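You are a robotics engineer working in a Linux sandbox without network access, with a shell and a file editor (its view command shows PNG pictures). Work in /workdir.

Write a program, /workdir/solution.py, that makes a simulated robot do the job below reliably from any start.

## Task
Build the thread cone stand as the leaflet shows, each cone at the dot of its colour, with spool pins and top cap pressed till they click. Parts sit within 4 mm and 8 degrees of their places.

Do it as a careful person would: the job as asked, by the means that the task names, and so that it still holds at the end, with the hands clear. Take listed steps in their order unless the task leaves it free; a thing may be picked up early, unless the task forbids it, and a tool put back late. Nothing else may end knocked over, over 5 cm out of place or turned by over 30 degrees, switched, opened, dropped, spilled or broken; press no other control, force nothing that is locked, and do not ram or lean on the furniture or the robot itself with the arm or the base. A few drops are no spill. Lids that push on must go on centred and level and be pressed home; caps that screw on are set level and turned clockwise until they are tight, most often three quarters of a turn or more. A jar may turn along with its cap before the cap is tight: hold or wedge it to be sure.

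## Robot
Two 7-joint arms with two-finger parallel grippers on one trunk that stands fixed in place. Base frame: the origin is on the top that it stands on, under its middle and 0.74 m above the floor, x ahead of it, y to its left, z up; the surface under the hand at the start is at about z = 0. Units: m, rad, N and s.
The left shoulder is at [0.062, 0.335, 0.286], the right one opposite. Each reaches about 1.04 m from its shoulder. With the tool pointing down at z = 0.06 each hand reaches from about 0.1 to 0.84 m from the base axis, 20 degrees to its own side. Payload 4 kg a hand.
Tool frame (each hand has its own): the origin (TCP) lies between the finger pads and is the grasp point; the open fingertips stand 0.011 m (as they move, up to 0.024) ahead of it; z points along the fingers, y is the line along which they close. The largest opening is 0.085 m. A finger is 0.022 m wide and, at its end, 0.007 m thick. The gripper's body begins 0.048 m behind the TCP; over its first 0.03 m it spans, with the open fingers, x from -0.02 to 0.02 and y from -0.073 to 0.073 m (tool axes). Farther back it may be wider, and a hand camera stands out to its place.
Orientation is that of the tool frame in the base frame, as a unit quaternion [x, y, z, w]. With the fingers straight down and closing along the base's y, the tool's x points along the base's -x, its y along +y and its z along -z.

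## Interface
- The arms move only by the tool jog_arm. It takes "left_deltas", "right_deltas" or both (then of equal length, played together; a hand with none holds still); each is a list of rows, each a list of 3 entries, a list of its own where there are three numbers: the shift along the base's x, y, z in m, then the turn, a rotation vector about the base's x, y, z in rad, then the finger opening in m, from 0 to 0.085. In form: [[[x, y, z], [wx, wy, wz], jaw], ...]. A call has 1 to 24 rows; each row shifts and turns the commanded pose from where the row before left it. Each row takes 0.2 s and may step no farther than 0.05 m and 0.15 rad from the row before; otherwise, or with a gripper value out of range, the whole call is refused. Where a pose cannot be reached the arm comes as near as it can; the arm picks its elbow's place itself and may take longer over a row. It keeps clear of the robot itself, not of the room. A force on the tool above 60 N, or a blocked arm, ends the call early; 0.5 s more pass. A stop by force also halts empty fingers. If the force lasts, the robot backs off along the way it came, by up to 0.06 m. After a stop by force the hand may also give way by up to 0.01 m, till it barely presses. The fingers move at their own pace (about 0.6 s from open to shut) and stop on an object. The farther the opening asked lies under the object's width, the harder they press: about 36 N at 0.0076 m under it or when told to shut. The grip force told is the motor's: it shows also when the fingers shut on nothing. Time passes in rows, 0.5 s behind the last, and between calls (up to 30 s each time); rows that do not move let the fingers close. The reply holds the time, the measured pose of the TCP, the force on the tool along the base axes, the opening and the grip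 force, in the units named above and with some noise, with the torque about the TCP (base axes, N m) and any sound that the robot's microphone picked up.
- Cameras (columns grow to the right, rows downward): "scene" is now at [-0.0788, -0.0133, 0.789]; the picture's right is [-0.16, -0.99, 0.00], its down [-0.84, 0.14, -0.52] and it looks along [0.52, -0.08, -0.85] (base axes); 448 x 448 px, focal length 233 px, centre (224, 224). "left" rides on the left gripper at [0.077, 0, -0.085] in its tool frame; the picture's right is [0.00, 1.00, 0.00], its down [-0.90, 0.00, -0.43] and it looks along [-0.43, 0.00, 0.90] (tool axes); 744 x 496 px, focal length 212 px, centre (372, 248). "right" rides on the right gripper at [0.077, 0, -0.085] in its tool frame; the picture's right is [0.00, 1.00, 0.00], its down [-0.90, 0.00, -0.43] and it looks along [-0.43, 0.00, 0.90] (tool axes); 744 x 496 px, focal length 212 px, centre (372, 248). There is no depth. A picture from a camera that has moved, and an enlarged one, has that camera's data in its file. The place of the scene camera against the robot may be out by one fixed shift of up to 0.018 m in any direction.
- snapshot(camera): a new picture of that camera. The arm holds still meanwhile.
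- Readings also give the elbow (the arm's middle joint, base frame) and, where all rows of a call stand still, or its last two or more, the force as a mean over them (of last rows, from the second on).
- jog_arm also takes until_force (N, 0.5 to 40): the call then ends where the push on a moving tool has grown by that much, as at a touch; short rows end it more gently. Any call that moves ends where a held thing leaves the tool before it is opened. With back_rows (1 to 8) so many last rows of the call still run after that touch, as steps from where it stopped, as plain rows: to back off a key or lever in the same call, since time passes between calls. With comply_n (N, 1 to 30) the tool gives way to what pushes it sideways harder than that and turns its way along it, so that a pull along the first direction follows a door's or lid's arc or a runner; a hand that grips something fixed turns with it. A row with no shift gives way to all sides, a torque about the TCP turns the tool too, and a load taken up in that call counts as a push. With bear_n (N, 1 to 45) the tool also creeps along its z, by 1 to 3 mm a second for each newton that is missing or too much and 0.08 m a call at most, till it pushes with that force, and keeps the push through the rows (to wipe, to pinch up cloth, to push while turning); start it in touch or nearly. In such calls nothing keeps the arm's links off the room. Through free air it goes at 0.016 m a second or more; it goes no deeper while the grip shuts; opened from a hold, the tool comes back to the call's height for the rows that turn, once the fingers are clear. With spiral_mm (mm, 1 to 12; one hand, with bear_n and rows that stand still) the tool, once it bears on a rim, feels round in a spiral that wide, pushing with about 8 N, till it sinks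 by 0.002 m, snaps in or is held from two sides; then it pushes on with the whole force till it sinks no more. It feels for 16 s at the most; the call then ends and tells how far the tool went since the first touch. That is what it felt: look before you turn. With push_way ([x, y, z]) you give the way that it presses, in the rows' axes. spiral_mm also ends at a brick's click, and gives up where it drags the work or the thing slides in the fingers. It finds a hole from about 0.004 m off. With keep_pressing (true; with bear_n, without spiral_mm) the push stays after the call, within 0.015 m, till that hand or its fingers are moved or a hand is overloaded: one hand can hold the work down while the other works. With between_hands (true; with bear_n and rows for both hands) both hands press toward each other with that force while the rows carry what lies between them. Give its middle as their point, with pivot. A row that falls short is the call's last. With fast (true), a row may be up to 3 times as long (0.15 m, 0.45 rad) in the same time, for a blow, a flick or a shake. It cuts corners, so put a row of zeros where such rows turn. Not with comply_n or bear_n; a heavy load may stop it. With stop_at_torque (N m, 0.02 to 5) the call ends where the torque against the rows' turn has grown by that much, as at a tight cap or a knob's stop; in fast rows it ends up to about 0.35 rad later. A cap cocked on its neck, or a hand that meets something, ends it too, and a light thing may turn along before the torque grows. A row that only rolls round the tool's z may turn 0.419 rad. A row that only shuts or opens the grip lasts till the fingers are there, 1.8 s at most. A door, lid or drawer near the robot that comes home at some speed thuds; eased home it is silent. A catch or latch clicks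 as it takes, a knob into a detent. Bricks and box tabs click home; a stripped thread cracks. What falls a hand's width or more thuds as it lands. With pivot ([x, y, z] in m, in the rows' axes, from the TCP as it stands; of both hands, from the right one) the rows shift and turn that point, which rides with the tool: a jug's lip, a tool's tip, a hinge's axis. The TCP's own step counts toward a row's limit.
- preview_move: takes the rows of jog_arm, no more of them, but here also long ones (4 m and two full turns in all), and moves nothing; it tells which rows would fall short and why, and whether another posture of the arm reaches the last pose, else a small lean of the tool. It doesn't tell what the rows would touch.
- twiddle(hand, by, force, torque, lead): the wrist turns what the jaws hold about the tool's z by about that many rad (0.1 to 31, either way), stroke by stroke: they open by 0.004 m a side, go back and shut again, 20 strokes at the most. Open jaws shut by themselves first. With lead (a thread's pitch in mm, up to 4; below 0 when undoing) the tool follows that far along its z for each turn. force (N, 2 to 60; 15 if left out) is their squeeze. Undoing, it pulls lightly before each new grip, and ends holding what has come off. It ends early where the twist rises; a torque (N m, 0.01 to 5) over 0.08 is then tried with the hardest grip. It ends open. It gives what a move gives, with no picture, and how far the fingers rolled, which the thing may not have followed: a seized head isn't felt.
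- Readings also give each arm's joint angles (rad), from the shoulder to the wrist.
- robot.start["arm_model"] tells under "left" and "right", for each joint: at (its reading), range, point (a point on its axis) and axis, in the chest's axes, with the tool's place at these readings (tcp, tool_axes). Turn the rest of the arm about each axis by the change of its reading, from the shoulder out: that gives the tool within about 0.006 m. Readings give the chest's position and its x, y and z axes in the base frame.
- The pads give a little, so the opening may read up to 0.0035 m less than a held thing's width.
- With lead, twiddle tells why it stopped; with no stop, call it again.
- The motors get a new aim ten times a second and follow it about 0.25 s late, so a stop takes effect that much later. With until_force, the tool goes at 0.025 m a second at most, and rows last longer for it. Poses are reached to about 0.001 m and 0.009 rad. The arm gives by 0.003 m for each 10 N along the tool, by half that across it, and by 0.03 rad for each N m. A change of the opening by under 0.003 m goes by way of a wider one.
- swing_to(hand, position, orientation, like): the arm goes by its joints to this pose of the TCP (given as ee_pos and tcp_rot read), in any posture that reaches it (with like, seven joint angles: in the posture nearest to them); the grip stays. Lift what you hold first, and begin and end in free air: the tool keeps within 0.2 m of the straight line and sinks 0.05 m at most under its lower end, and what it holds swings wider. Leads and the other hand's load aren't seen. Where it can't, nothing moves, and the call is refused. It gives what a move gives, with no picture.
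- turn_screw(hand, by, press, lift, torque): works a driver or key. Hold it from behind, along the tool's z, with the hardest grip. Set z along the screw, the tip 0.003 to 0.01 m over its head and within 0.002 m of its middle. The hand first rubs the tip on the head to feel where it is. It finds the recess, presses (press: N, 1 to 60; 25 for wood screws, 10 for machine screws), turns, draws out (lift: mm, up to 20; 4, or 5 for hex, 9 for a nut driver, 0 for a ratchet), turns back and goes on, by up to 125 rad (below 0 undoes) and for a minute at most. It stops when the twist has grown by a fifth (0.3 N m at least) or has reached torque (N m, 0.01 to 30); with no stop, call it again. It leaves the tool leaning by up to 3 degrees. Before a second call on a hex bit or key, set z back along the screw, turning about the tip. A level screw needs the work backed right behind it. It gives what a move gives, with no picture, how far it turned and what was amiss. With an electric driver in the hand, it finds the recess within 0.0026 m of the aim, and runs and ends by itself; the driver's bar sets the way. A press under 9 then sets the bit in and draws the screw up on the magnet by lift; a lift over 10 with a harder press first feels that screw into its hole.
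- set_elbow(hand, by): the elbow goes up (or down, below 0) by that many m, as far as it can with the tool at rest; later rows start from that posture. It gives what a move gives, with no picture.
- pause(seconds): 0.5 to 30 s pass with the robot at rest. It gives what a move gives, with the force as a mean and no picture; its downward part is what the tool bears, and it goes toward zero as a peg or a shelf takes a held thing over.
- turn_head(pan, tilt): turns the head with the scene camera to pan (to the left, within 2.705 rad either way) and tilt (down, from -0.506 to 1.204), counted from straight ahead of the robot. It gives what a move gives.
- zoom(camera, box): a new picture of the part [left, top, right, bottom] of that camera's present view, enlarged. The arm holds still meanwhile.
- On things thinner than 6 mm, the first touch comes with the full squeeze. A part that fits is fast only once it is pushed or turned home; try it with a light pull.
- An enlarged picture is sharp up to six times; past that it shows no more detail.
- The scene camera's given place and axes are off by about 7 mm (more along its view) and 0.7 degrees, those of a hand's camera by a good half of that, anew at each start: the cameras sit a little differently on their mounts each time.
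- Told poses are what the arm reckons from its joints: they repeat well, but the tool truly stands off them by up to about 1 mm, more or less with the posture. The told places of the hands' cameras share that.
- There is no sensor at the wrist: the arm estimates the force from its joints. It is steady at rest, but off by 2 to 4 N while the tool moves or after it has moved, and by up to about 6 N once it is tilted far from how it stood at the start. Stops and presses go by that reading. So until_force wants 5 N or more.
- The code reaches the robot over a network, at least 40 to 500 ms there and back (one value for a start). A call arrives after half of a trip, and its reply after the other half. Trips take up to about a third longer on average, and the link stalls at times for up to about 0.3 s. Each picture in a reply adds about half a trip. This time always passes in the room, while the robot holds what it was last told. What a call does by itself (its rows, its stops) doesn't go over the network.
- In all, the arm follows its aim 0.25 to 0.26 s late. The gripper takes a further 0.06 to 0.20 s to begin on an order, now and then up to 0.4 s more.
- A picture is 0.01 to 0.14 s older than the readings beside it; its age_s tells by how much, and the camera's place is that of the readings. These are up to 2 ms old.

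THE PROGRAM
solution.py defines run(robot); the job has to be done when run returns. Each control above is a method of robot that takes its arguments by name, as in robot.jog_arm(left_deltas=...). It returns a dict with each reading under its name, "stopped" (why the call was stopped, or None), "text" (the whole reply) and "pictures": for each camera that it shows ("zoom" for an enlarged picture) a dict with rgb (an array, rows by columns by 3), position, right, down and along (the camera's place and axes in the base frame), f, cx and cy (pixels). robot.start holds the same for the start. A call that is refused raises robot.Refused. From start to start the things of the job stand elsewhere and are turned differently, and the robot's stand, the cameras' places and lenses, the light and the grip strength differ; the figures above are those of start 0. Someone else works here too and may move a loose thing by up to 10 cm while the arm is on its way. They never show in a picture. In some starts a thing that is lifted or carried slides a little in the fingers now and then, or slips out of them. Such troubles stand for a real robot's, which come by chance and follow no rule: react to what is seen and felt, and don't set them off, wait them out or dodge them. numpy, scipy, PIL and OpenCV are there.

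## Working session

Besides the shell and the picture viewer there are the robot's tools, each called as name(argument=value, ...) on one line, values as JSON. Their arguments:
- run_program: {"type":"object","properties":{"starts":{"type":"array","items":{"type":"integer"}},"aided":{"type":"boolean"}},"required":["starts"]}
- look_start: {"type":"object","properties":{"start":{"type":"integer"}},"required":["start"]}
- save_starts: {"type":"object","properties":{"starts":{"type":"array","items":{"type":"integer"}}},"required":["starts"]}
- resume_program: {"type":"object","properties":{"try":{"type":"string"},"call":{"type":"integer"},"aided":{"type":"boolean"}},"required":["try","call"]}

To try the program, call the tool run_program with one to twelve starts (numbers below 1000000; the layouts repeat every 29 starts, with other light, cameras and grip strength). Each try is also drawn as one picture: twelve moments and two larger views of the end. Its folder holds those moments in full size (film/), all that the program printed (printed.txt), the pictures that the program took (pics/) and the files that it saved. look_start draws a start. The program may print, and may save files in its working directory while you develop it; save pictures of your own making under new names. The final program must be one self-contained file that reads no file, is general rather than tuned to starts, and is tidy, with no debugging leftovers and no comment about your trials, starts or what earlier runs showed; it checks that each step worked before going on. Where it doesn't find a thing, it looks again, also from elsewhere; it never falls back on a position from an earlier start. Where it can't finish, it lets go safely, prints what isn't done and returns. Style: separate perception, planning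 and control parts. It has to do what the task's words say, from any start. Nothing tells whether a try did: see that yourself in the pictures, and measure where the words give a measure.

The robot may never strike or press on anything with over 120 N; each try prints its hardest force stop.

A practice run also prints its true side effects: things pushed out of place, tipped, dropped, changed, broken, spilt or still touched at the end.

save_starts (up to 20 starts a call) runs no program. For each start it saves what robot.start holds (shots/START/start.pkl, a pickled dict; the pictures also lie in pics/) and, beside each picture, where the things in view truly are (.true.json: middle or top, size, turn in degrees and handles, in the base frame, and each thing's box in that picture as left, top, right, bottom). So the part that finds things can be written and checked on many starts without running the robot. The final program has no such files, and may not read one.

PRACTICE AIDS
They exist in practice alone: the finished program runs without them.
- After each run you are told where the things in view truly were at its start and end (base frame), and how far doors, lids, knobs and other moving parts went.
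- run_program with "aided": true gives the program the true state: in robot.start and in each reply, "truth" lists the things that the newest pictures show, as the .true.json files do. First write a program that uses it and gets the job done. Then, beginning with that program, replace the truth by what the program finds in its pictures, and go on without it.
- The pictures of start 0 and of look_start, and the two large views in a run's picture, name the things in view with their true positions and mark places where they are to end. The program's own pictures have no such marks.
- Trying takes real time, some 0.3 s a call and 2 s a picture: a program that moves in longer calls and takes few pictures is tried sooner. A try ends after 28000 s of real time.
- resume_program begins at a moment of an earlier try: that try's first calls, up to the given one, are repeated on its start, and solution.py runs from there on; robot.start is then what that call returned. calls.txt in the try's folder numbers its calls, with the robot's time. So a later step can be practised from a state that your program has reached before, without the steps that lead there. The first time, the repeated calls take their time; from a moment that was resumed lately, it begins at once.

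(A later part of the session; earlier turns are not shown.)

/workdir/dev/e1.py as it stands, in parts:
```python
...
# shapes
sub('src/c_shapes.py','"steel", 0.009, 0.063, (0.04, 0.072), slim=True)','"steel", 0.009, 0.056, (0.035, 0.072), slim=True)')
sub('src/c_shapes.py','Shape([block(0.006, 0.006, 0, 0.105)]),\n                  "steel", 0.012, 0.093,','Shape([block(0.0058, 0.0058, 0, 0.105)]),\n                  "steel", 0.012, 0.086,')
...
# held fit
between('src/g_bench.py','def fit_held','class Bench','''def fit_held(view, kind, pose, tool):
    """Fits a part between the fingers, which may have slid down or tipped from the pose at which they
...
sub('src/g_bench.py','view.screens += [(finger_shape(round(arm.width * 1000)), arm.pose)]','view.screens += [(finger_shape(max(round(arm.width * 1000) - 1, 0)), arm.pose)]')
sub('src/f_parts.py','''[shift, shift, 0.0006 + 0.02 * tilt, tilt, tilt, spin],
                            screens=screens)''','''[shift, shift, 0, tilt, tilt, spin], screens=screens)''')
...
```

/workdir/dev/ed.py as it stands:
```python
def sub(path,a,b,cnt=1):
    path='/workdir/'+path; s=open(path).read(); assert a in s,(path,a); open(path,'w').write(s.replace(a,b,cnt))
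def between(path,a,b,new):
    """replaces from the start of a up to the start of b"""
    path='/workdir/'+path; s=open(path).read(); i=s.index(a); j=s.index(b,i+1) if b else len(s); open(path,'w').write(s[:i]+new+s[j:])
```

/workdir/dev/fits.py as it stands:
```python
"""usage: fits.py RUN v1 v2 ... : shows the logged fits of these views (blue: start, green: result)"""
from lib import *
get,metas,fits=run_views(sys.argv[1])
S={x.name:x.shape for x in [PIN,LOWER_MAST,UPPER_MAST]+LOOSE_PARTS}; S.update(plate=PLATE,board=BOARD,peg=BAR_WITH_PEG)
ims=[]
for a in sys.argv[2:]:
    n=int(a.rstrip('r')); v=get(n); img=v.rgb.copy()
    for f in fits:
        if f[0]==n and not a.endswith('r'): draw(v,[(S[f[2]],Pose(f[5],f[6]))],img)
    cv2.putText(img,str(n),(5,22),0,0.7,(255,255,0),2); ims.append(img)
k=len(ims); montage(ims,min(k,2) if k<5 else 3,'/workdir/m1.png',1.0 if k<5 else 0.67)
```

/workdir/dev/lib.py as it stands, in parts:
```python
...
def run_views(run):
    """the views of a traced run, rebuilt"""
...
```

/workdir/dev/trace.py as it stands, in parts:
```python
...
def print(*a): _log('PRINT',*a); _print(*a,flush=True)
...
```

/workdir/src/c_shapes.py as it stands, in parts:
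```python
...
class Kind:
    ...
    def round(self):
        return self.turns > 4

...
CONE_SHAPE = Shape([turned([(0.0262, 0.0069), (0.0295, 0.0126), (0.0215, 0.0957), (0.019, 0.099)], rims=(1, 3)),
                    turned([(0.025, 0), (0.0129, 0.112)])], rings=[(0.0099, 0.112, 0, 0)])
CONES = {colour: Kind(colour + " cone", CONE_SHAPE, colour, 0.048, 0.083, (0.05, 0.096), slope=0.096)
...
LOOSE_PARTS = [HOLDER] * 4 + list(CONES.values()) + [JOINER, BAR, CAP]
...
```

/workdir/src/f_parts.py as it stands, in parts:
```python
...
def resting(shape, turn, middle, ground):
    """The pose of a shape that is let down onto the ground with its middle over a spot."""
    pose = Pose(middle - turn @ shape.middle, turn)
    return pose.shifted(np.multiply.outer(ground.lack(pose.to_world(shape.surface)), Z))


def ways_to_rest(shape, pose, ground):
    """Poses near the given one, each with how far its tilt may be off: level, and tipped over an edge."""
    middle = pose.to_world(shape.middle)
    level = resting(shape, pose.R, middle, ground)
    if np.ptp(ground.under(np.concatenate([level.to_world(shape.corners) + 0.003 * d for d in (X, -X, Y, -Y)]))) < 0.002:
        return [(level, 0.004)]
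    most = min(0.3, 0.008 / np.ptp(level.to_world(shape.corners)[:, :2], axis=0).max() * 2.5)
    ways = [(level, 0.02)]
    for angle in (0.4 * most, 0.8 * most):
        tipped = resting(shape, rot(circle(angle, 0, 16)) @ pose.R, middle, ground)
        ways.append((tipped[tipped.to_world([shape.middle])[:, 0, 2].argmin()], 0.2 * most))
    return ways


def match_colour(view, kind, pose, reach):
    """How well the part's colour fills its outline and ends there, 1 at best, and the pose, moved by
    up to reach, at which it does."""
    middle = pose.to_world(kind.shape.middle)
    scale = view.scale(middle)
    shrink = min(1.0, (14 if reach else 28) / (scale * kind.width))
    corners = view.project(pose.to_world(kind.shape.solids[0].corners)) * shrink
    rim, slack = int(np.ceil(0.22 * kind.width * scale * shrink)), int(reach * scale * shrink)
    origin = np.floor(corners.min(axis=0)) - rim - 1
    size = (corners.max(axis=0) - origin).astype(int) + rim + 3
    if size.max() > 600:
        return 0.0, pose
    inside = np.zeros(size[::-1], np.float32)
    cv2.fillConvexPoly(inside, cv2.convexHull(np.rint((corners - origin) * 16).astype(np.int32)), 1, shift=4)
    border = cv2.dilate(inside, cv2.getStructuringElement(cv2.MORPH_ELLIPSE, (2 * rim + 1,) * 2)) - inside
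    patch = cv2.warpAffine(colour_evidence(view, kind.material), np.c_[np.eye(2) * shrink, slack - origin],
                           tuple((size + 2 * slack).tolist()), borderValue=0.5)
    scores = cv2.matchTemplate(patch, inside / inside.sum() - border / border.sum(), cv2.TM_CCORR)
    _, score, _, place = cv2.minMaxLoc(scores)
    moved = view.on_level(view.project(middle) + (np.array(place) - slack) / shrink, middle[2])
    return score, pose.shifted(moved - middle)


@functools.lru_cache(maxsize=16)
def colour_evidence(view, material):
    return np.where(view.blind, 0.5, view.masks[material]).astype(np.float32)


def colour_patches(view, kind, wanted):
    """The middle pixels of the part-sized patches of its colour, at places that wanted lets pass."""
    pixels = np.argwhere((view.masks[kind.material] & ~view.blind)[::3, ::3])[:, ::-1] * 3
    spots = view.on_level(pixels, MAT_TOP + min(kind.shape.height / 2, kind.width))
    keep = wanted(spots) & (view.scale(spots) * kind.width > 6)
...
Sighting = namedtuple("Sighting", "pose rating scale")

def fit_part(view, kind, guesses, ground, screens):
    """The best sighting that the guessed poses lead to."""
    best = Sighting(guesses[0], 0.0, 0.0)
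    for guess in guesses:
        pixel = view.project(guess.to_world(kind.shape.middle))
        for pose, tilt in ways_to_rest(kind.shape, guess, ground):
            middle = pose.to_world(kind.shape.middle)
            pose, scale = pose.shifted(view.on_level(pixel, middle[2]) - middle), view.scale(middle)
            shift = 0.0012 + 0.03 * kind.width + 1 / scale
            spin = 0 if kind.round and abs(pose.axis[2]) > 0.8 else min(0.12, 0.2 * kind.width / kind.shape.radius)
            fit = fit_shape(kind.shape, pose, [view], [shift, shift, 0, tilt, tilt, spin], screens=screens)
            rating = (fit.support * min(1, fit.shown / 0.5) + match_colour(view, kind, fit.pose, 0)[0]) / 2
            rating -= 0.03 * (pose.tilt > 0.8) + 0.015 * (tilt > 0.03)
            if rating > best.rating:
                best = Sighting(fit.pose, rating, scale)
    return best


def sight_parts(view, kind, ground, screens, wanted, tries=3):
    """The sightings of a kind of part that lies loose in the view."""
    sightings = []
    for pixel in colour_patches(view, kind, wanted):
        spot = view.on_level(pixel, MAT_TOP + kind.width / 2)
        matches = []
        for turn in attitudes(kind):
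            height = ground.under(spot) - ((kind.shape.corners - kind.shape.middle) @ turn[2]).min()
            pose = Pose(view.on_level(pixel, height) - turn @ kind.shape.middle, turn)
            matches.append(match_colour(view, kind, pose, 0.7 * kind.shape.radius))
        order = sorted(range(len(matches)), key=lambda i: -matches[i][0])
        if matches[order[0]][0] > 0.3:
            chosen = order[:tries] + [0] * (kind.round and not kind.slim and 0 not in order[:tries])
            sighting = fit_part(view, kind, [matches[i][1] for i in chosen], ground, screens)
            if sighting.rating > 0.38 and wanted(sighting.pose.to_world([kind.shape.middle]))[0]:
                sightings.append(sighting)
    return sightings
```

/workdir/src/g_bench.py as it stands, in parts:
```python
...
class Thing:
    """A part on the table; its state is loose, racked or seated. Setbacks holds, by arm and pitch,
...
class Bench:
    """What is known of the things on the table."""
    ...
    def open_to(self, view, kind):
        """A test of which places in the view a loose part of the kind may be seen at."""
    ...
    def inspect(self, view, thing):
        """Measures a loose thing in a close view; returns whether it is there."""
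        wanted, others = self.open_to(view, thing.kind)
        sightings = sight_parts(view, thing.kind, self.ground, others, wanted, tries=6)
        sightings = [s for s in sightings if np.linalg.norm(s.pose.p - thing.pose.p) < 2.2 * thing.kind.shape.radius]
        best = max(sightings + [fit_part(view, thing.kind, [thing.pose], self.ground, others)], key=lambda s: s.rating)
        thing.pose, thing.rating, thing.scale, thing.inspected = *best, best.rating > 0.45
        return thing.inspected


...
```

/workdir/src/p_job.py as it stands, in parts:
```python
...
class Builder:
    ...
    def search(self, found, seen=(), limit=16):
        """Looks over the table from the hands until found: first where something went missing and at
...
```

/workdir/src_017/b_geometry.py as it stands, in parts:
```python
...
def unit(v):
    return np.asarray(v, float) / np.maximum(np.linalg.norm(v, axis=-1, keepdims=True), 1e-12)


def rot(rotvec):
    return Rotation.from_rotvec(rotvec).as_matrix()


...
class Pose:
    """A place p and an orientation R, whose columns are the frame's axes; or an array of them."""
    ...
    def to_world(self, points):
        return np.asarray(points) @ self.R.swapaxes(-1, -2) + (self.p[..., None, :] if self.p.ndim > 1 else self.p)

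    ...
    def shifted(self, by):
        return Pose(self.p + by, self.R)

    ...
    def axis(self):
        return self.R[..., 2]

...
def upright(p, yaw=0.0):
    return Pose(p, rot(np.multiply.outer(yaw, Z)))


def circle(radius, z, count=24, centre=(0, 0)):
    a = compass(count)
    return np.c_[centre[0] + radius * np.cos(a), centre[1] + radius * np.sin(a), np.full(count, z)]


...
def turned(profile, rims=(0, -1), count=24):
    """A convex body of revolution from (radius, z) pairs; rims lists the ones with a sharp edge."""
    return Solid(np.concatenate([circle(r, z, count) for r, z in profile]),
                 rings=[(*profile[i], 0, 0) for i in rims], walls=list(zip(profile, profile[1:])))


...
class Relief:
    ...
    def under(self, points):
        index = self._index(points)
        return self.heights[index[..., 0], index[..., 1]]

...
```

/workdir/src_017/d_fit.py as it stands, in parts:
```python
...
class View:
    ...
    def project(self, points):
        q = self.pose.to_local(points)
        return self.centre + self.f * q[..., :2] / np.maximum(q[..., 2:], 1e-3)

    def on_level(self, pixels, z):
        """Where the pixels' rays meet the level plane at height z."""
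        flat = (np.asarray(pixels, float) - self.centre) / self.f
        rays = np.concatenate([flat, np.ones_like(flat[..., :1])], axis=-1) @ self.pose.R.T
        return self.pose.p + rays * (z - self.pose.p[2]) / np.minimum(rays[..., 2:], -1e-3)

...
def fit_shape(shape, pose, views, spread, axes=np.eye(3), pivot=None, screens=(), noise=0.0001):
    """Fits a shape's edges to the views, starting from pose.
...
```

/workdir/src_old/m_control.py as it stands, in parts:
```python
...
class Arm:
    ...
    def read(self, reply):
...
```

```bash
cd /workdir; grep -nE "green cone" runs/017_start17/log.txt | sed 's/  */ /g' | cut -c1-170 | head -40; cd dev; python3 fits.py 017_start17 94 107 111 94r
```

```text
14:[52s c48] survey cpu 14.0 board [0.6195 0.0549 0. ] 0.006 scene [ 11.8 -31.7 -16.3] ['yellow cone', 'red cone', 'green cone', 'blue cone']
15:[52s c48] things: guide bar(0.620,-0.083,0.011 T0 r0.72) blue cone(0.414,0.152,0.061 T0 r0.75) green cone(0.261,0.113,0.061 T2 r0.72) red cone(0.876,0.034,0.061 T0 r0.
122:[295s c217] forget green cone(0.261,0.113,0.061 T2 r0.72) 
125:[295s c217] forget green cone(0.261,0.113,0.061 T2 r0.72) 
129:[295s c217] forget green cone(0.261,0.113,0.061 T2 r0.72) 
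134:[295s c217] forget green cone(0.261,0.113,0.061 T2 r0.72) 
140:[295s c217] forget green cone(0.261,0.113,0.061 T2 r0.72) 
147:[295s c217] forget green cone(0.261,0.113,0.061 T2 r0.72) 
196:[418s c296] == STEP green cone 0.048
197:[418s c296] choose green cone(0.261,0.113,0.061 T2 r0.72) right cost 0.5 pitch -12 tooltilt 10 open 0.068 hold [ 1.9 0. 92.1] cpu 1.2
199:[423s c300] inspected v92 green cone(0.259,0.114,0.063 T16 r0.39) cpu 1.1
201:[429s c304] inspected v94 green cone(0.257,0.113,0.062 T9 r0.43) cpu 1.1
202:[429s c304] forget green cone(0.257,0.113,0.062 T9 r0.43) ghost
210:[446s c325] choose green cone(0.255,0.116,0.055 T2 r0.66) right cost 0.5 pitch -12 tooltilt 13 open 0.068 hold [ 1.9 0. 92.1] cpu 4.7
212:[451s c329] inspected v103 green cone(0.252,0.114,0.058 T1 r0.36) cpu 1.0
214:[456s c333] inspected v105 green cone(0.263,0.113,0.061 T1 r0.53) cpu 1.1
215:[456s c333] choose green cone(0.263,0.113,0.061 T1 r0.53) insp right cost 0.5 pitch -12 tooltilt 13 open 0.068 hold [ 1.9 0. 92.1] cpu 1.0
218:[461s c337] choose green cone(0.263,0.113,0.061 T1 r0.53) right cost 0.5 pitch -12 tooltilt 13 open 0.068 hold [ 1.9 0. 92.1] cpu 1.0
220:[464s c341] inspected v109 green cone(0.259,0.112,0.066 T13 r0.35) cpu 0.8
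222:[470s c345] inspected v111 green cone(0.258,0.114,0.062 T11 r0.42) cpu 0.9
223:[470s c345] forget green cone(0.258,0.114,0.062 T11 r0.42) ghost
225:[474s c348] choose green cone(0.261,0.114,0.058 T5 r0.72) right cost 0.4 pitch -12 tooltilt 8 open 0.068 hold [ 1.9 0. 92.1] cpu 1.4
227:[479s c352] inspected v114 green cone(0.258,0.114,0.059 T9 r0.66) cpu 0.8
228:[479s c352] choose green cone(0.258,0.114,0.059 T9 r0.66) insp right cost 0.4 pitch -12 tooltilt 3 open 0.068 hold [ 1.9 0. 92.1] cpu 0.9
```

View /workdir/m1.png

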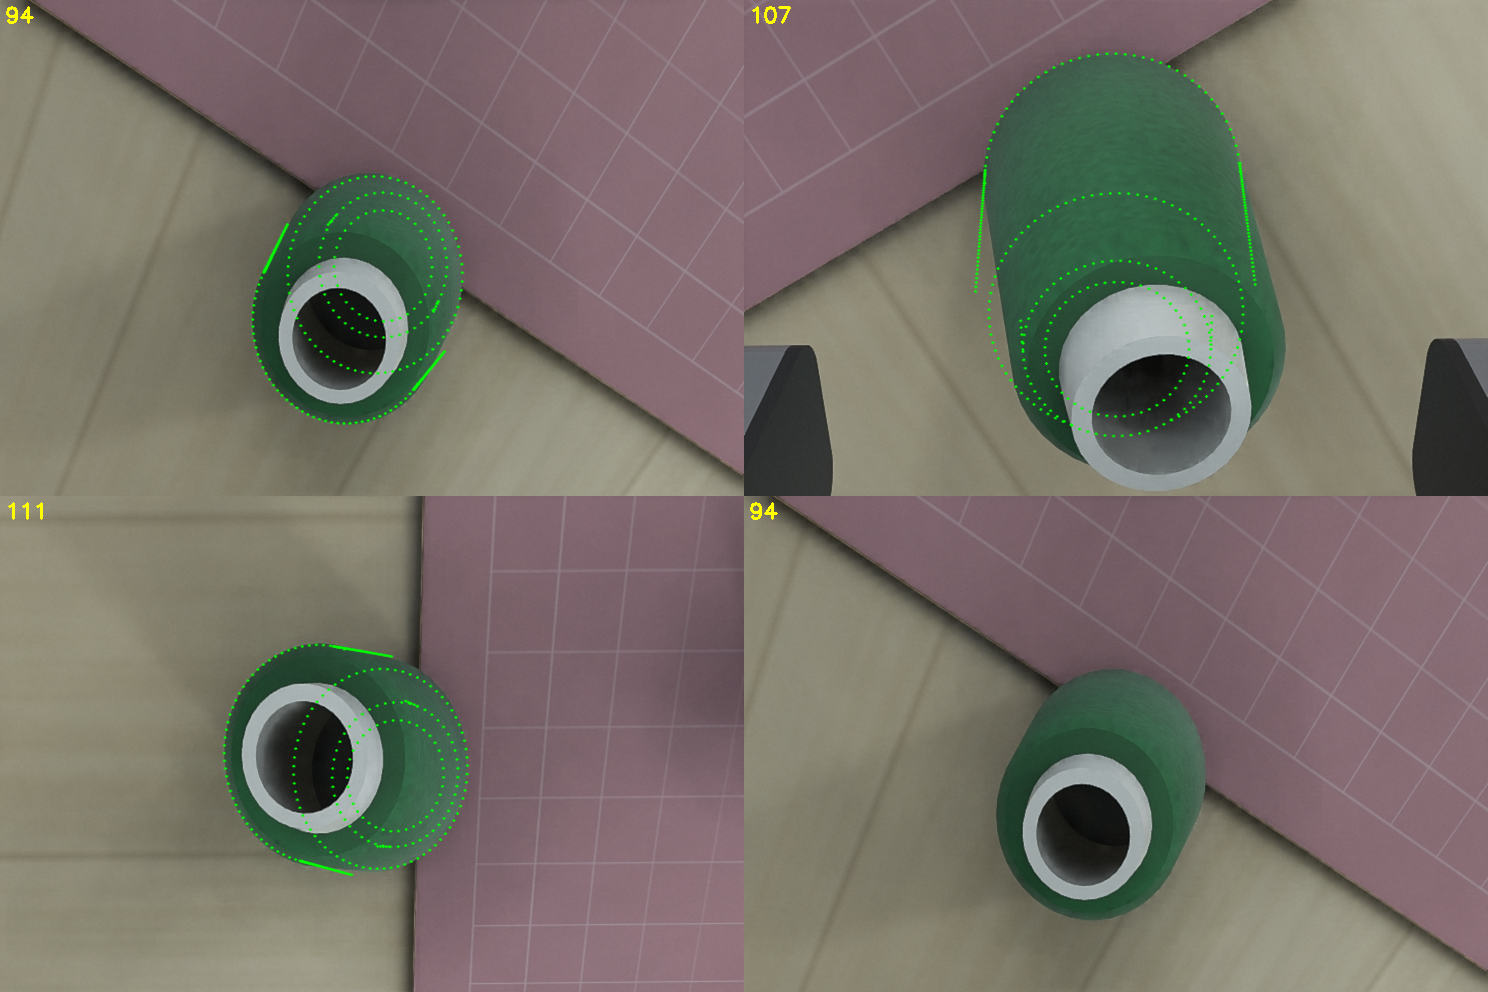

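```bash
cd /workdir/dev; cat > e2.py <<'E'
from ed import *
between('src/f_parts.py','def ways_to_rest','def match_colour','''def ways_to_rest(shape, pose, ground):
    """Poses near a level one, each with how far its tilt may be off: level, and tipped over an edge."""
    middle, corners = pose.to_world(shape.middle), pose.to_world(shape.corners)
    levels = np.unique(ground.under(middle + circle(0.004, 0, 8)).round(3))
    feet = (pose.to_world(shape.surface)[:, None] + circle(0.004, 0, 4)).reshape(-1, 3) * [1, 1, 0]
    rise = ground.under(feet) - levels[0]
    edge = rise.max() > 0.002
    ways = [(pose.shifted((level - corners[:, 2].min()) * Z), 0.015 if edge else 0.004) for level in levels]
    if edge and rise.min() < 0.002:
        uphill = unit(feet[rise > 0.002].mean(axis=0) - feet[rise < 0.002].mean(axis=0))
        least = min(0.3, rise.max() / np.ptp(corners @ uphill))
        ways += [(resting(shape, rot(angle * np.cross(uphill, Z)) @ pose.R, middle, ground), 0.3 * least)
                 for angle in (1.1 * least, 1.7 * least)]
    return ways


''')
between('src/f_parts.py','def fit_part','def sight_parts','''def fit_part(view, kind, guess, ways, screens):
    """The best sighting that comes of the ways in which a part may rest where the view has the guess."""
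    best, pixel = Sighting(guess, 0.0, 0.0), view.project(guess.to_world(kind.shape.middle))
    for number, (pose, tilt) in enumerate(ways):
        middle = pose.to_world(kind.shape.middle)
        pose, scale = pose.shifted(view.on_level(pixel, middle[2]) - middle), view.scale(middle)
        shift = 0.0012 + 0.03 * kind.width + 1 / scale
        spin = 0 if kind.round and abs(pose.axis[2]) > 0.8 else min(0.12, 0.2 * kind.width / kind.shape.radius)
        fit = fit_shape(kind.shape, pose, [view], [shift, shift, 0, tilt, tilt, spin], screens=screens)
        rating = (fit.support * min(1, fit.shown / 0.5) + match_colour(view, kind, fit.pose, 0)[0]) / 2
        rating -= 0.03 * (pose.tilt > 0.8) + 0.015 * (tilt > 0.015)
        if rating > best.rating:
            best = Sighting(fit.pose, rating, scale)
    return best


''')
sub('src/f_parts.py','for number, (pose, tilt) in enumerate(ways):','for pose, tilt in ways:')
sub('src/f_parts.py','''            sighting = fit_part(view, kind, [matches[i][1] for i in chosen], ground, screens)
''','''            sighting = max((fit_part(view, kind, matches[i][1], ways_to_rest(kind.shape, matches[i][1], ground), screens)
                            for i in chosen), key=lambda s: s.rating)
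''')
sub('src/g_bench.py','''        best = max(sightings + [fit_part(view, thing.kind, [thing.pose], self.ground, others)], key=lambda s: s.rating)
''','''        sightings.append(fit_part(view, thing.kind, thing.pose, [(thing.pose, 0.016)], others))
        best = max(sightings, key=lambda s: s.rating)
''')
E
python3 e2.py; cat > insp.py <<'E'
"""re-runs the close inspections of traced runs against the truth"""
from lib import *
import re,time
K={x.name:x for x in LOOSE_PARTS}; out=[]
for run in sys.argv[1:]:
    get,metas,fits=run_views(run); log=open(f'/workdir/runs/{run}/log.txt').read()
    m=re.search(r'board \[(.*?)\] (\S+)',log); board=upright(np.array(m[1].split(),float),float(m[2]))
    m=re.findall(r'plate \[(.*?)\] (\S+)',log)[-1]; plate=upright(np.array(m[0].split(),float),float(m[1]))
    for f in fits:
        if f[1]=='inspect' and f[2] in K:
            v=get(f[0]); kind=K[f[2]]; b=Bench(board,plate); t=Thing(kind,Pose(f[3],f[4])); old=t.middle; oldtilt=t.pose.tilt
            t0=time.time(); wanted,others=b.open_to(v,kind); S=[s for s in sight_parts(v,kind,b.ground,others,wanted,tries=6) if np.linalg.norm(s.pose.p-t.pose.p)<2.2*kind.shape.radius]
            L=[x for x in v.meta['truth'] if kind.name.split()[-1] in x[0] and np.linalg.norm(x[1]-old)<0.03]
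            if not S or not L: print(run,f[0],kind.name,'sightings',len(S),'truth',len(L),f'old r{f[7]:.2f}'); continue
            s=max(S,key=lambda s:s.rating); c=s.pose.to_world(kind.shape.middle); x=min(L,key=lambda x:np.linalg.norm(x[1]-c))
            e=(c-x[1])*1000; out.append(np.r_[e,(old-x[1])*1000])
            dt=abs(min(np.degrees(s.pose.tilt),180-np.degrees(s.pose.tilt))-min(x[2],180-x[2]))
            if np.abs(e).max()>2.2 or dt>2.5 or s.rating<0.6 or 3<x[2]<80: print(run,f[0],kind.name,'err',e.round(1),'old',((old-x[1])*1000).round(1),f'tilt {np.degrees(s.pose.tilt):.0f} old {np.degrees(oldtilt):.0f} true {x[2]} r{s.rating:.2f} old {f[7]:.2f} cpu {time.time()-t0:.1f}')
out=np.array(out); print(len(out),'median',np.median(out,0).round(1),'p90',np.percentile(np.abs(out),90,axis=0).round(1))
E
(timeout 500 python3 insp.py 017_start17 017_start0 017_start3 > a.txt 2>&1 &  timeout 500 python3 insp.py 017_start11 017_start13 > b.txt 2>&1; wait); cat a.txt b.txt
```

```text
017_start17 70 top cap sightings 1 truth 0 old r0.88
017_start17 92 green cone err [-0.  -0.   0.5] old [ 1.3 -0.4  3.5] tilt 9 old 16 true 9 r0.66 old 0.39 cpu 1.5
017_start17 94 green cone err [ 0.1 -0.3  0.2] old [-0.6 -0.6  2.7] tilt 9 old 9 true 9 r0.66 old 0.43 cpu 1.4
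017_start17 103 green cone err [ 0.3 -0.4  0.3] old [-6.   0.  -1.4] tilt 9 old 1 true 9 r0.66 old 0.36 cpu 1.5
017_start17 105 green cone err [-0.1 -0.8  0.5] old [ 4.9 -0.7  1.7] tilt 9 old 1 true 9 r0.70 old 0.53 cpu 1.7
017_start17 109 green cone err [ 0.1 -0.1  0.4] old [ 1.2 -2.   6.9] tilt 9 old 13 true 9 r0.66 old 0.35 cpu 1.5
017_start17 111 green cone err [ 0.1 -0.1  0.4] old [-0.4 -0.2  2.7] tilt 9 old 11 true 9 r0.66 old 0.42 cpu 1.7
017_start17 114 green cone err [ 0.2 -0.2  0.5] old [ 0.2 -0.2  0.4] tilt 9 old 9 true 9 r0.66 old 0.66 cpu 1.6
017_start17 120 blue cone err [-0.1 -0.6  0. ] old [-0.1 -0.7 -0. ] tilt 0 old 0 true 0 r0.58 old 0.58 cpu 0.6
017_start0 64 yellow cone err [ 1. -1.  0.] old [ 1.  -1.   0.2] tilt 0 old 0 true 0 r0.56 old 0.56 cpu 1.1
017_start0 70 red cone err [ 1.2 -0.   0. ] old [ 1.2 -0.1 -0.1] tilt 0 old 0 true 0 r0.59 old 0.59 cpu 0.6
017_start0 76 green cone err [ 0.3  0.4 -0. ] old [0.3 0.4 0. ] tilt 0 old 0 true 0 r0.55 old 0.55 cpu 1.4
017_start0 82 blue cone err [-0.3  0.3  0. ] old [-0.3  0.4  0.1] tilt 0 old 0 true 0 r0.50 old 0.51 cpu 0.9
017_start0 108 top cap err [ 3.7 -1.2  0. ] old [-0.  -1.5 -1.4] tilt 88 old 95 true 95 r0.70 old 0.79 cpu 0.4
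017_start3 51 cone holder err [-0.4 -0.2 -0.7] old [-0.4 -0.2 -1.1] tilt 16 old 16 true 16 r0.77 old 0.79 cpu 0.5
017_start3 63 yellow cone err [ 0.2 -0.2  0. ] old [ 0.2 -0.2  0. ] tilt 0 old 0 true 0 r0.55 old 0.55 cpu 0.2
017_start3 69 red cone err [-0.2 -1.1  0. ] old [-0.1 -0.9  0.8] tilt 0 old 0 true 0 r0.53 old 0.51 cpu 0.4
017_start3 75 green cone err [0.4 0.2 0.5] old [ 0.4  0.2 -0.2] tilt 10 old 10 true 10 r0.65 old 0.66 cpu 0.6
017_start3 81 blue cone err [ 1.  -0.3  0. ] old [ 1.  -0.3 -0.4] tilt 0 old 0 true 0 r0.57 old 0.58 cpu 0.2
017_start3 101 guide bar err [-1.  -8.2  0. ] old [-0.3 -0.1 -0.1] tilt 0 old 0 true 0 r0.56 old 0.78 cpu 0.5
43 median [ 0.1 -0.2  0.  -0.  -0.2 -0.3] p90 [1.2 1.  0.5 1.3 1.  2.3]
017_start11 81 yellow cone err [ 0.9 -0.   0. ] old [ 0.9 -0.   0.2] tilt 0 old 0 true 0 r0.54 old 0.54 cpu 0.5
017_start11 87 red cone err [ 0.7 -0.1 -0.6] old [ 0.7 -0.1 -0.3] tilt 8 old 8 true 8 r0.65 old 0.65 cpu 1.6
017_start11 93 green cone err [ 0.6  0.2 -0.5] old [ 0.4 -1.3  1.3] tilt 10 old 15 true 11 r0.65 old 0.41 cpu 1.4
017_start11 95 green cone err [ 0.5 -0.1 -0.1] old [ 0.5 -0.2 -1.2] tilt 10 old 11 true 11 r0.63 old 0.68 cpu 1.4
017_start13 51 cone holder err [-0.3 -0.6  1.5] old [-0.3  0.7 -0.6] tilt 11 old 10 true 10 r0.65 old 0.75 cpu 1.4
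017_start13 57 cone holder err [-0.3 -0.6  0.1] old [-0.4 -0.6 -0.4] tilt 10 old 10 true 10 r0.74 old 0.77 cpu 1.1
017_start13 66 cone holder err [20.9 21.1  1.2] old [20.8 20.9  3.7] tilt 94 old 94 true 0 r0.44 old 0.46 cpu 3.6
017_start13 70 cone holder sightings 0 truth 0 old r0.46
017_start13 81 yellow cone err [-0.9 -0.5  0. ] old [-1.  -0.1  0.2] tilt 0 old 1 true 0 r0.52 old 0.54 cpu 0.6
017_start13 93 green cone err [-0.4 -0.5  0. ] old [-0.4 -0.5 -0.2] tilt 0 old 0 true 0 r0.60 old 0.60 cpu 0.6
017_start13 99 blue cone err [-0.5 -0.6  0. ] old [-0.5 -0.6 -0.2] tilt 0 old 0 true 0 r0.58 old 0.58 cpu 1.0
017_start13 119 guide bar err [-2.5 -8.4  0. ] old [ 0.4 -0.5 -0.7] tilt 0 old 0 true 0 r0.45 old 0.62 cpu 1.0
26 median [ 0.1 -0.2  0.   0.1 -0.2 -0.5] p90 [1.3 0.7 0.5 1.2 1.1 2.1]
```

```bash
cd /workdir/dev; cat > e3.py <<'E'
from ed import *
sub('src/f_parts.py','shift = 0.0012 + 0.03 * kind.width + 1 / scale','shift = 0.001 + 0.03 * max(kind.width, kind.shape.radius) + 1 / scale')
sub('src/c_shapes.py','''                    turned([(0.025, 0), (0.0129, 0.112)])], rings''','''                    turned([(0.025, 0), (0.0241, 0.008)], rims=(0,)), turned([(0.0143, 0.0989), (0.0129, 0.112)])],
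                   rings''')
between('src/f_parts.py','def match_colour','@functools.lru_cache(maxsize=16)','''def match_colour(view, kind, pose, reach):
    """How well the part's colour fills its outline and ends there, 1 at best, and the pose, moved by
    up to reach, at which it does."""
    middle = pose.to_world(kind.shape.middle)
    scale = view.scale(middle)
    shrink = min(1.0, (14 if reach else 28) / (scale * kind.width))
    body, *others = (pose.to_world(solid.corners) for solid in kind.shape.solids)
    corners = view.project(body) * shrink
    rim, slack = int(np.ceil(0.22 * kind.width * scale * shrink)), int(reach * scale * shrink)
    origin = np.floor(corners.min(axis=0)) - rim - 1
    size = (corners.max(axis=0) - origin).astype(int) + rim + 3
    if size.max() > 600:
        return 0.0, pose

    def silhouette(points):
        hull = cv2.convexHull(np.rint((view.project(points) * shrink - origin) * 16).astype(np.int32))
        return cv2.fillConvexPoly(np.zeros(size[::-1], np.float32), hull, 1, shift=4)

    inside = silhouette(body)
    border = cv2.dilate(inside, cv2.getStructuringElement(cv2.MORPH_ELLIPSE, (2 * rim + 1,) * 2)) - inside
    for other in others:
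        if view.scale(other).mean() > 1.03 * scale:
            inside *= 1 - 0.95 * silhouette(other)
    patch = cv2.warpAffine(colour_evidence(view, kind.material), np.c_[np.eye(2) * shrink, slack - origin],
                           tuple((size + 2 * slack).tolist()), borderValue=0.5)
    scores = cv2.matchTemplate(patch, inside / inside.sum() - border / border.sum(), cv2.TM_CCORR)
    _, score, _, place = cv2.minMaxLoc(scores)
    moved = view.on_level(view.project(middle) + (np.array(place) - slack) / shrink, middle[2])
    return score, pose.shifted(moved - middle)


''')
E
python3 e3.py; (timeout 500 python3 insp.py 017_start17 017_start0 017_start3 > a.txt 2>&1 &  timeout 500 python3 insp.py 017_start11 017_start13 > b.txt 2>&1; wait); cat a.txt b.txt | cut -c1-150; python3 fits.py 017_start13 66 68 70 64r; grep -n "holder" ../runs/017_start13/log.txt | sed -n 14,40p | cut -c1-150
```

```text
017_start17 70 top cap sightings 1 truth 0 old r0.88
017_start17 92 green cone err [-0.  0. -0.] old [ 1.3 -0.4  3.5] tilt 9 old 16 true 9 r0.81 old 0.39 cpu 1.6
017_start17 94 green cone err [ 0.1 -0.3 -0. ] old [-0.6 -0.6  2.7] tilt 9 old 9 true 9 r0.81 old 0.43 cpu 1.5
017_start17 103 green cone err [ 0.3 -0.4  0.3] old [-6.   0.  -1.4] tilt 9 old 1 true 9 r0.81 old 0.36 cpu 1.4
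017_start17 105 green cone err [-0.1 -0.8  0.5] old [ 4.9 -0.7  1.7] tilt 9 old 1 true 9 r0.82 old 0.53 cpu 1.8
017_start17 109 green cone err [ 0.1 -0.2  0.2] old [ 1.2 -2.   6.9] tilt 9 old 13 true 9 r0.81 old 0.35 cpu 1.6
017_start17 111 green cone err [ 0.2 -0.1 -0.6] old [-0.4 -0.2  2.7] tilt 9 old 11 true 9 r0.80 old 0.42 cpu 2.1
017_start17 114 green cone err [ 0.2 -0.2  0.5] old [ 0.2 -0.2  0.4] tilt 9 old 9 true 9 r0.80 old 0.66 cpu 1.5
017_start0 108 top cap err [ 3.7 -1.2  0. ] old [-0.  -1.5 -1.4] tilt 88 old 95 true 95 r0.70 old 0.79 cpu 0.3
017_start3 51 cone holder err [-0.4 -0.2 -0.7] old [-0.4 -0.2 -1.1] tilt 16 old 16 true 16 r0.77 old 0.79 cpu 0.4
017_start3 75 green cone err [0.4 0.2 0.2] old [ 0.4  0.2 -0.2] tilt 10 old 10 true 10 r0.80 old 0.66 cpu 0.6
43 median [ 0.1 -0.2  0.  -0.  -0.2 -0.3] p90 [1.2 1.  0.3 1.3 1.  2.3]
017_start11 87 red cone err [ 0.7 -0.1 -0.6] old [ 0.7 -0.1 -0.3] tilt 8 old 8 true 8 r0.80 old 0.65 cpu 1.4
017_start11 93 green cone err [ 0.6  0.2 -0.5] old [ 0.4 -1.3  1.3] tilt 10 old 15 true 11 r0.78 old 0.41 cpu 1.5
017_start11 95 green cone err [ 0.5 -0.1 -0.5] old [ 0.5 -0.2 -1.2] tilt 10 old 11 true 11 r0.77 old 0.68 cpu 1.5
017_start13 51 cone holder err [-0.3 -0.6  1.5] old [-0.3  0.7 -0.6] tilt 11 old 10 true 10 r0.65 old 0.75 cpu 1.2
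017_start13 57 cone holder err [-0.3 -0.6  0.1] old [-0.4 -0.6 -0.4] tilt 10 old 10 true 10 r0.74 old 0.77 cpu 0.7
017_start13 66 cone holder err [20.9 21.1  1.2] old [20.8 20.9  3.7] tilt 94 old 94 true 0 r0.44 old 0.46 cpu 1.6
017_start13 70 cone holder sightings 0 truth 0 old r0.46
26 median [ 0.2 -0.2  0.   0.1 -0.2 -0.5] p90 [1.1 0.6 0.5 1.2 1.1 2.1]
86:[236s c161] == STEP cone holder 0.048
87:[236s c161]   choose cone holder(0.144,-0.143,0.019 T12 r0.78)  left cost 0.9 pitch 0 tooltilt 12 open 0.060 hold [ 0.   0.  34.5]  cpu 0.9
89:[242s c165]   inspected v51 cone holder(0.147,-0.145,0.019 T10 r0.75) cpu 0.6
90:[242s c165]   choose cone holder(0.147,-0.145,0.019 T10 r0.75) insp left cost 0.9 pitch 0 tooltilt 10 open 0.060 hold [ 0.   0.  34.5]  cpu 0.9
91:[247s c169]    fit refit cone holder v53 d [-0.   0.2 -0.1] rot [-0.   0.1 -0. ] sup 0.59 shown 1.00
97:[267s c181]    fit confirm cone holder v55 d [ 0.1  0.  -0.6] rot [-0.2 -0.1 -0. ] sup 0.48 shown 0.71
98:[267s c181] == STEP cone holder 0.118
99:[267s c181]   choose cone holder(0.485,0.442,0.018 T92 r0.75)  left cost 5.1 pitch -55 tooltilt 37 open 0.060 hold [17.6  0.  31.3]  cpu 0.5
102:[276s c187]   inspected v57 cone holder(0.480,0.435,0.020 T10 r0.77) cpu 0.6
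103:[276s c187]   choose cone holder(0.480,0.435,0.020 T10 r0.77) insp left cost 0.9 pitch 12 tooltilt 2 open 0.060 hold [-2.2  0.  29.2]  cpu 1.1
105:[284s c191]   forget cone holder(0.480,0.435,0.020 T10 r0.77) 
107:[284s c191]   choose cone holder(0.158,-0.483,0.017 T96 r0.65)  right cost 5.3 pitch -45 tooltilt 51 open 0.060 hold [15.2  0.  25.7]  cpu 1.0
111:[302s c199]   forget cone holder(0.158,-0.483,0.017 T96 r0.65) 
123:[341s c228]   choose cone holder(0.354,0.051,0.051 T91 r0.52)  left cost 13.4 pitch 115 tooltilt 28 open 0.060 hold [-19.6   0.    3.2] STAGE cpu 
125:[346s c232]   inspected v66 cone holder(0.352,0.052,0.045 T94 r0.46) cpu 1.8
126:[346s c232]   choose cone holder(0.352,0.052,0.045 T94 r0.46) insp left cost 15.8 pitch 135 tooltilt 42 open 0.060 hold [-16.2   0.   -5.7] STAGE 
127:[355s c236]    fit refit cone holder v68 d [-1.3 -0.9  0.1] rot [ 0.  -0.  -1.2] sup 0.08 shown 0.88
129:[355s c236]   choose cone holder(0.352,0.052,0.045 T94 r0.46)  left cost 15.8 pitch 135 tooltilt 42 open 0.060 hold [-16.2   0.   -5.7] STAGE cpu 
131:[362s c240]   inspected v70 cone holder(0.351,0.051,0.051 T95 r0.46) cpu 1.0
132:[362s c240]   choose cone holder(0.351,0.051,0.051 T95 r0.46) insp left cost 14.8 pitch 115 tooltilt 37 open 0.060 hold [-19.6   0.    3.2] STAGE 
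134:[374s c246]    fit refit cone holder v72 d [-5.1  1.   0.2] rot [-0.   0.   0.9] sup 0.11 shown 0.91
136:[374s c246]   choose cone holder(0.351,0.051,0.051 T95 r0.46)  left cost 14.7 pitch 115 tooltilt 37 open 0.060 hold [-19.6   0.    3.2] STAGE cpu 
138:[382s c249]   choose cone holder(0.498,0.510,0.018 T96 r0.61)  left cost 5.5 pitch -55 tooltilt 43 open 0.060 hold [15.7  0.  30. ]  cpu 0.4
140:[388s c253]   inspected v75 cone holder(0.504,0.520,0.016 T0 r0.77) cpu 0.2
141:[388s c253]   choose cone holder(0.504,0.520,0.016 T0 r0.77) insp left cost 0.8 pitch 0 tooltilt 0 open 0.060 hold [ 0.   0.  34.5]  cpu 1.0
142:[393s c257]    fit refit cone holder v77 d [ 0.3 -0.4  0.1] rot [ 0. -0. -0.] sup 0.65 shown 1.00
148:[417s c270]    fit confirm cone holder v79 d [ 0.2  0.1 -0.4] rot [-0.3  0.1 -0. ] sup 0.56 shown 0.72
```

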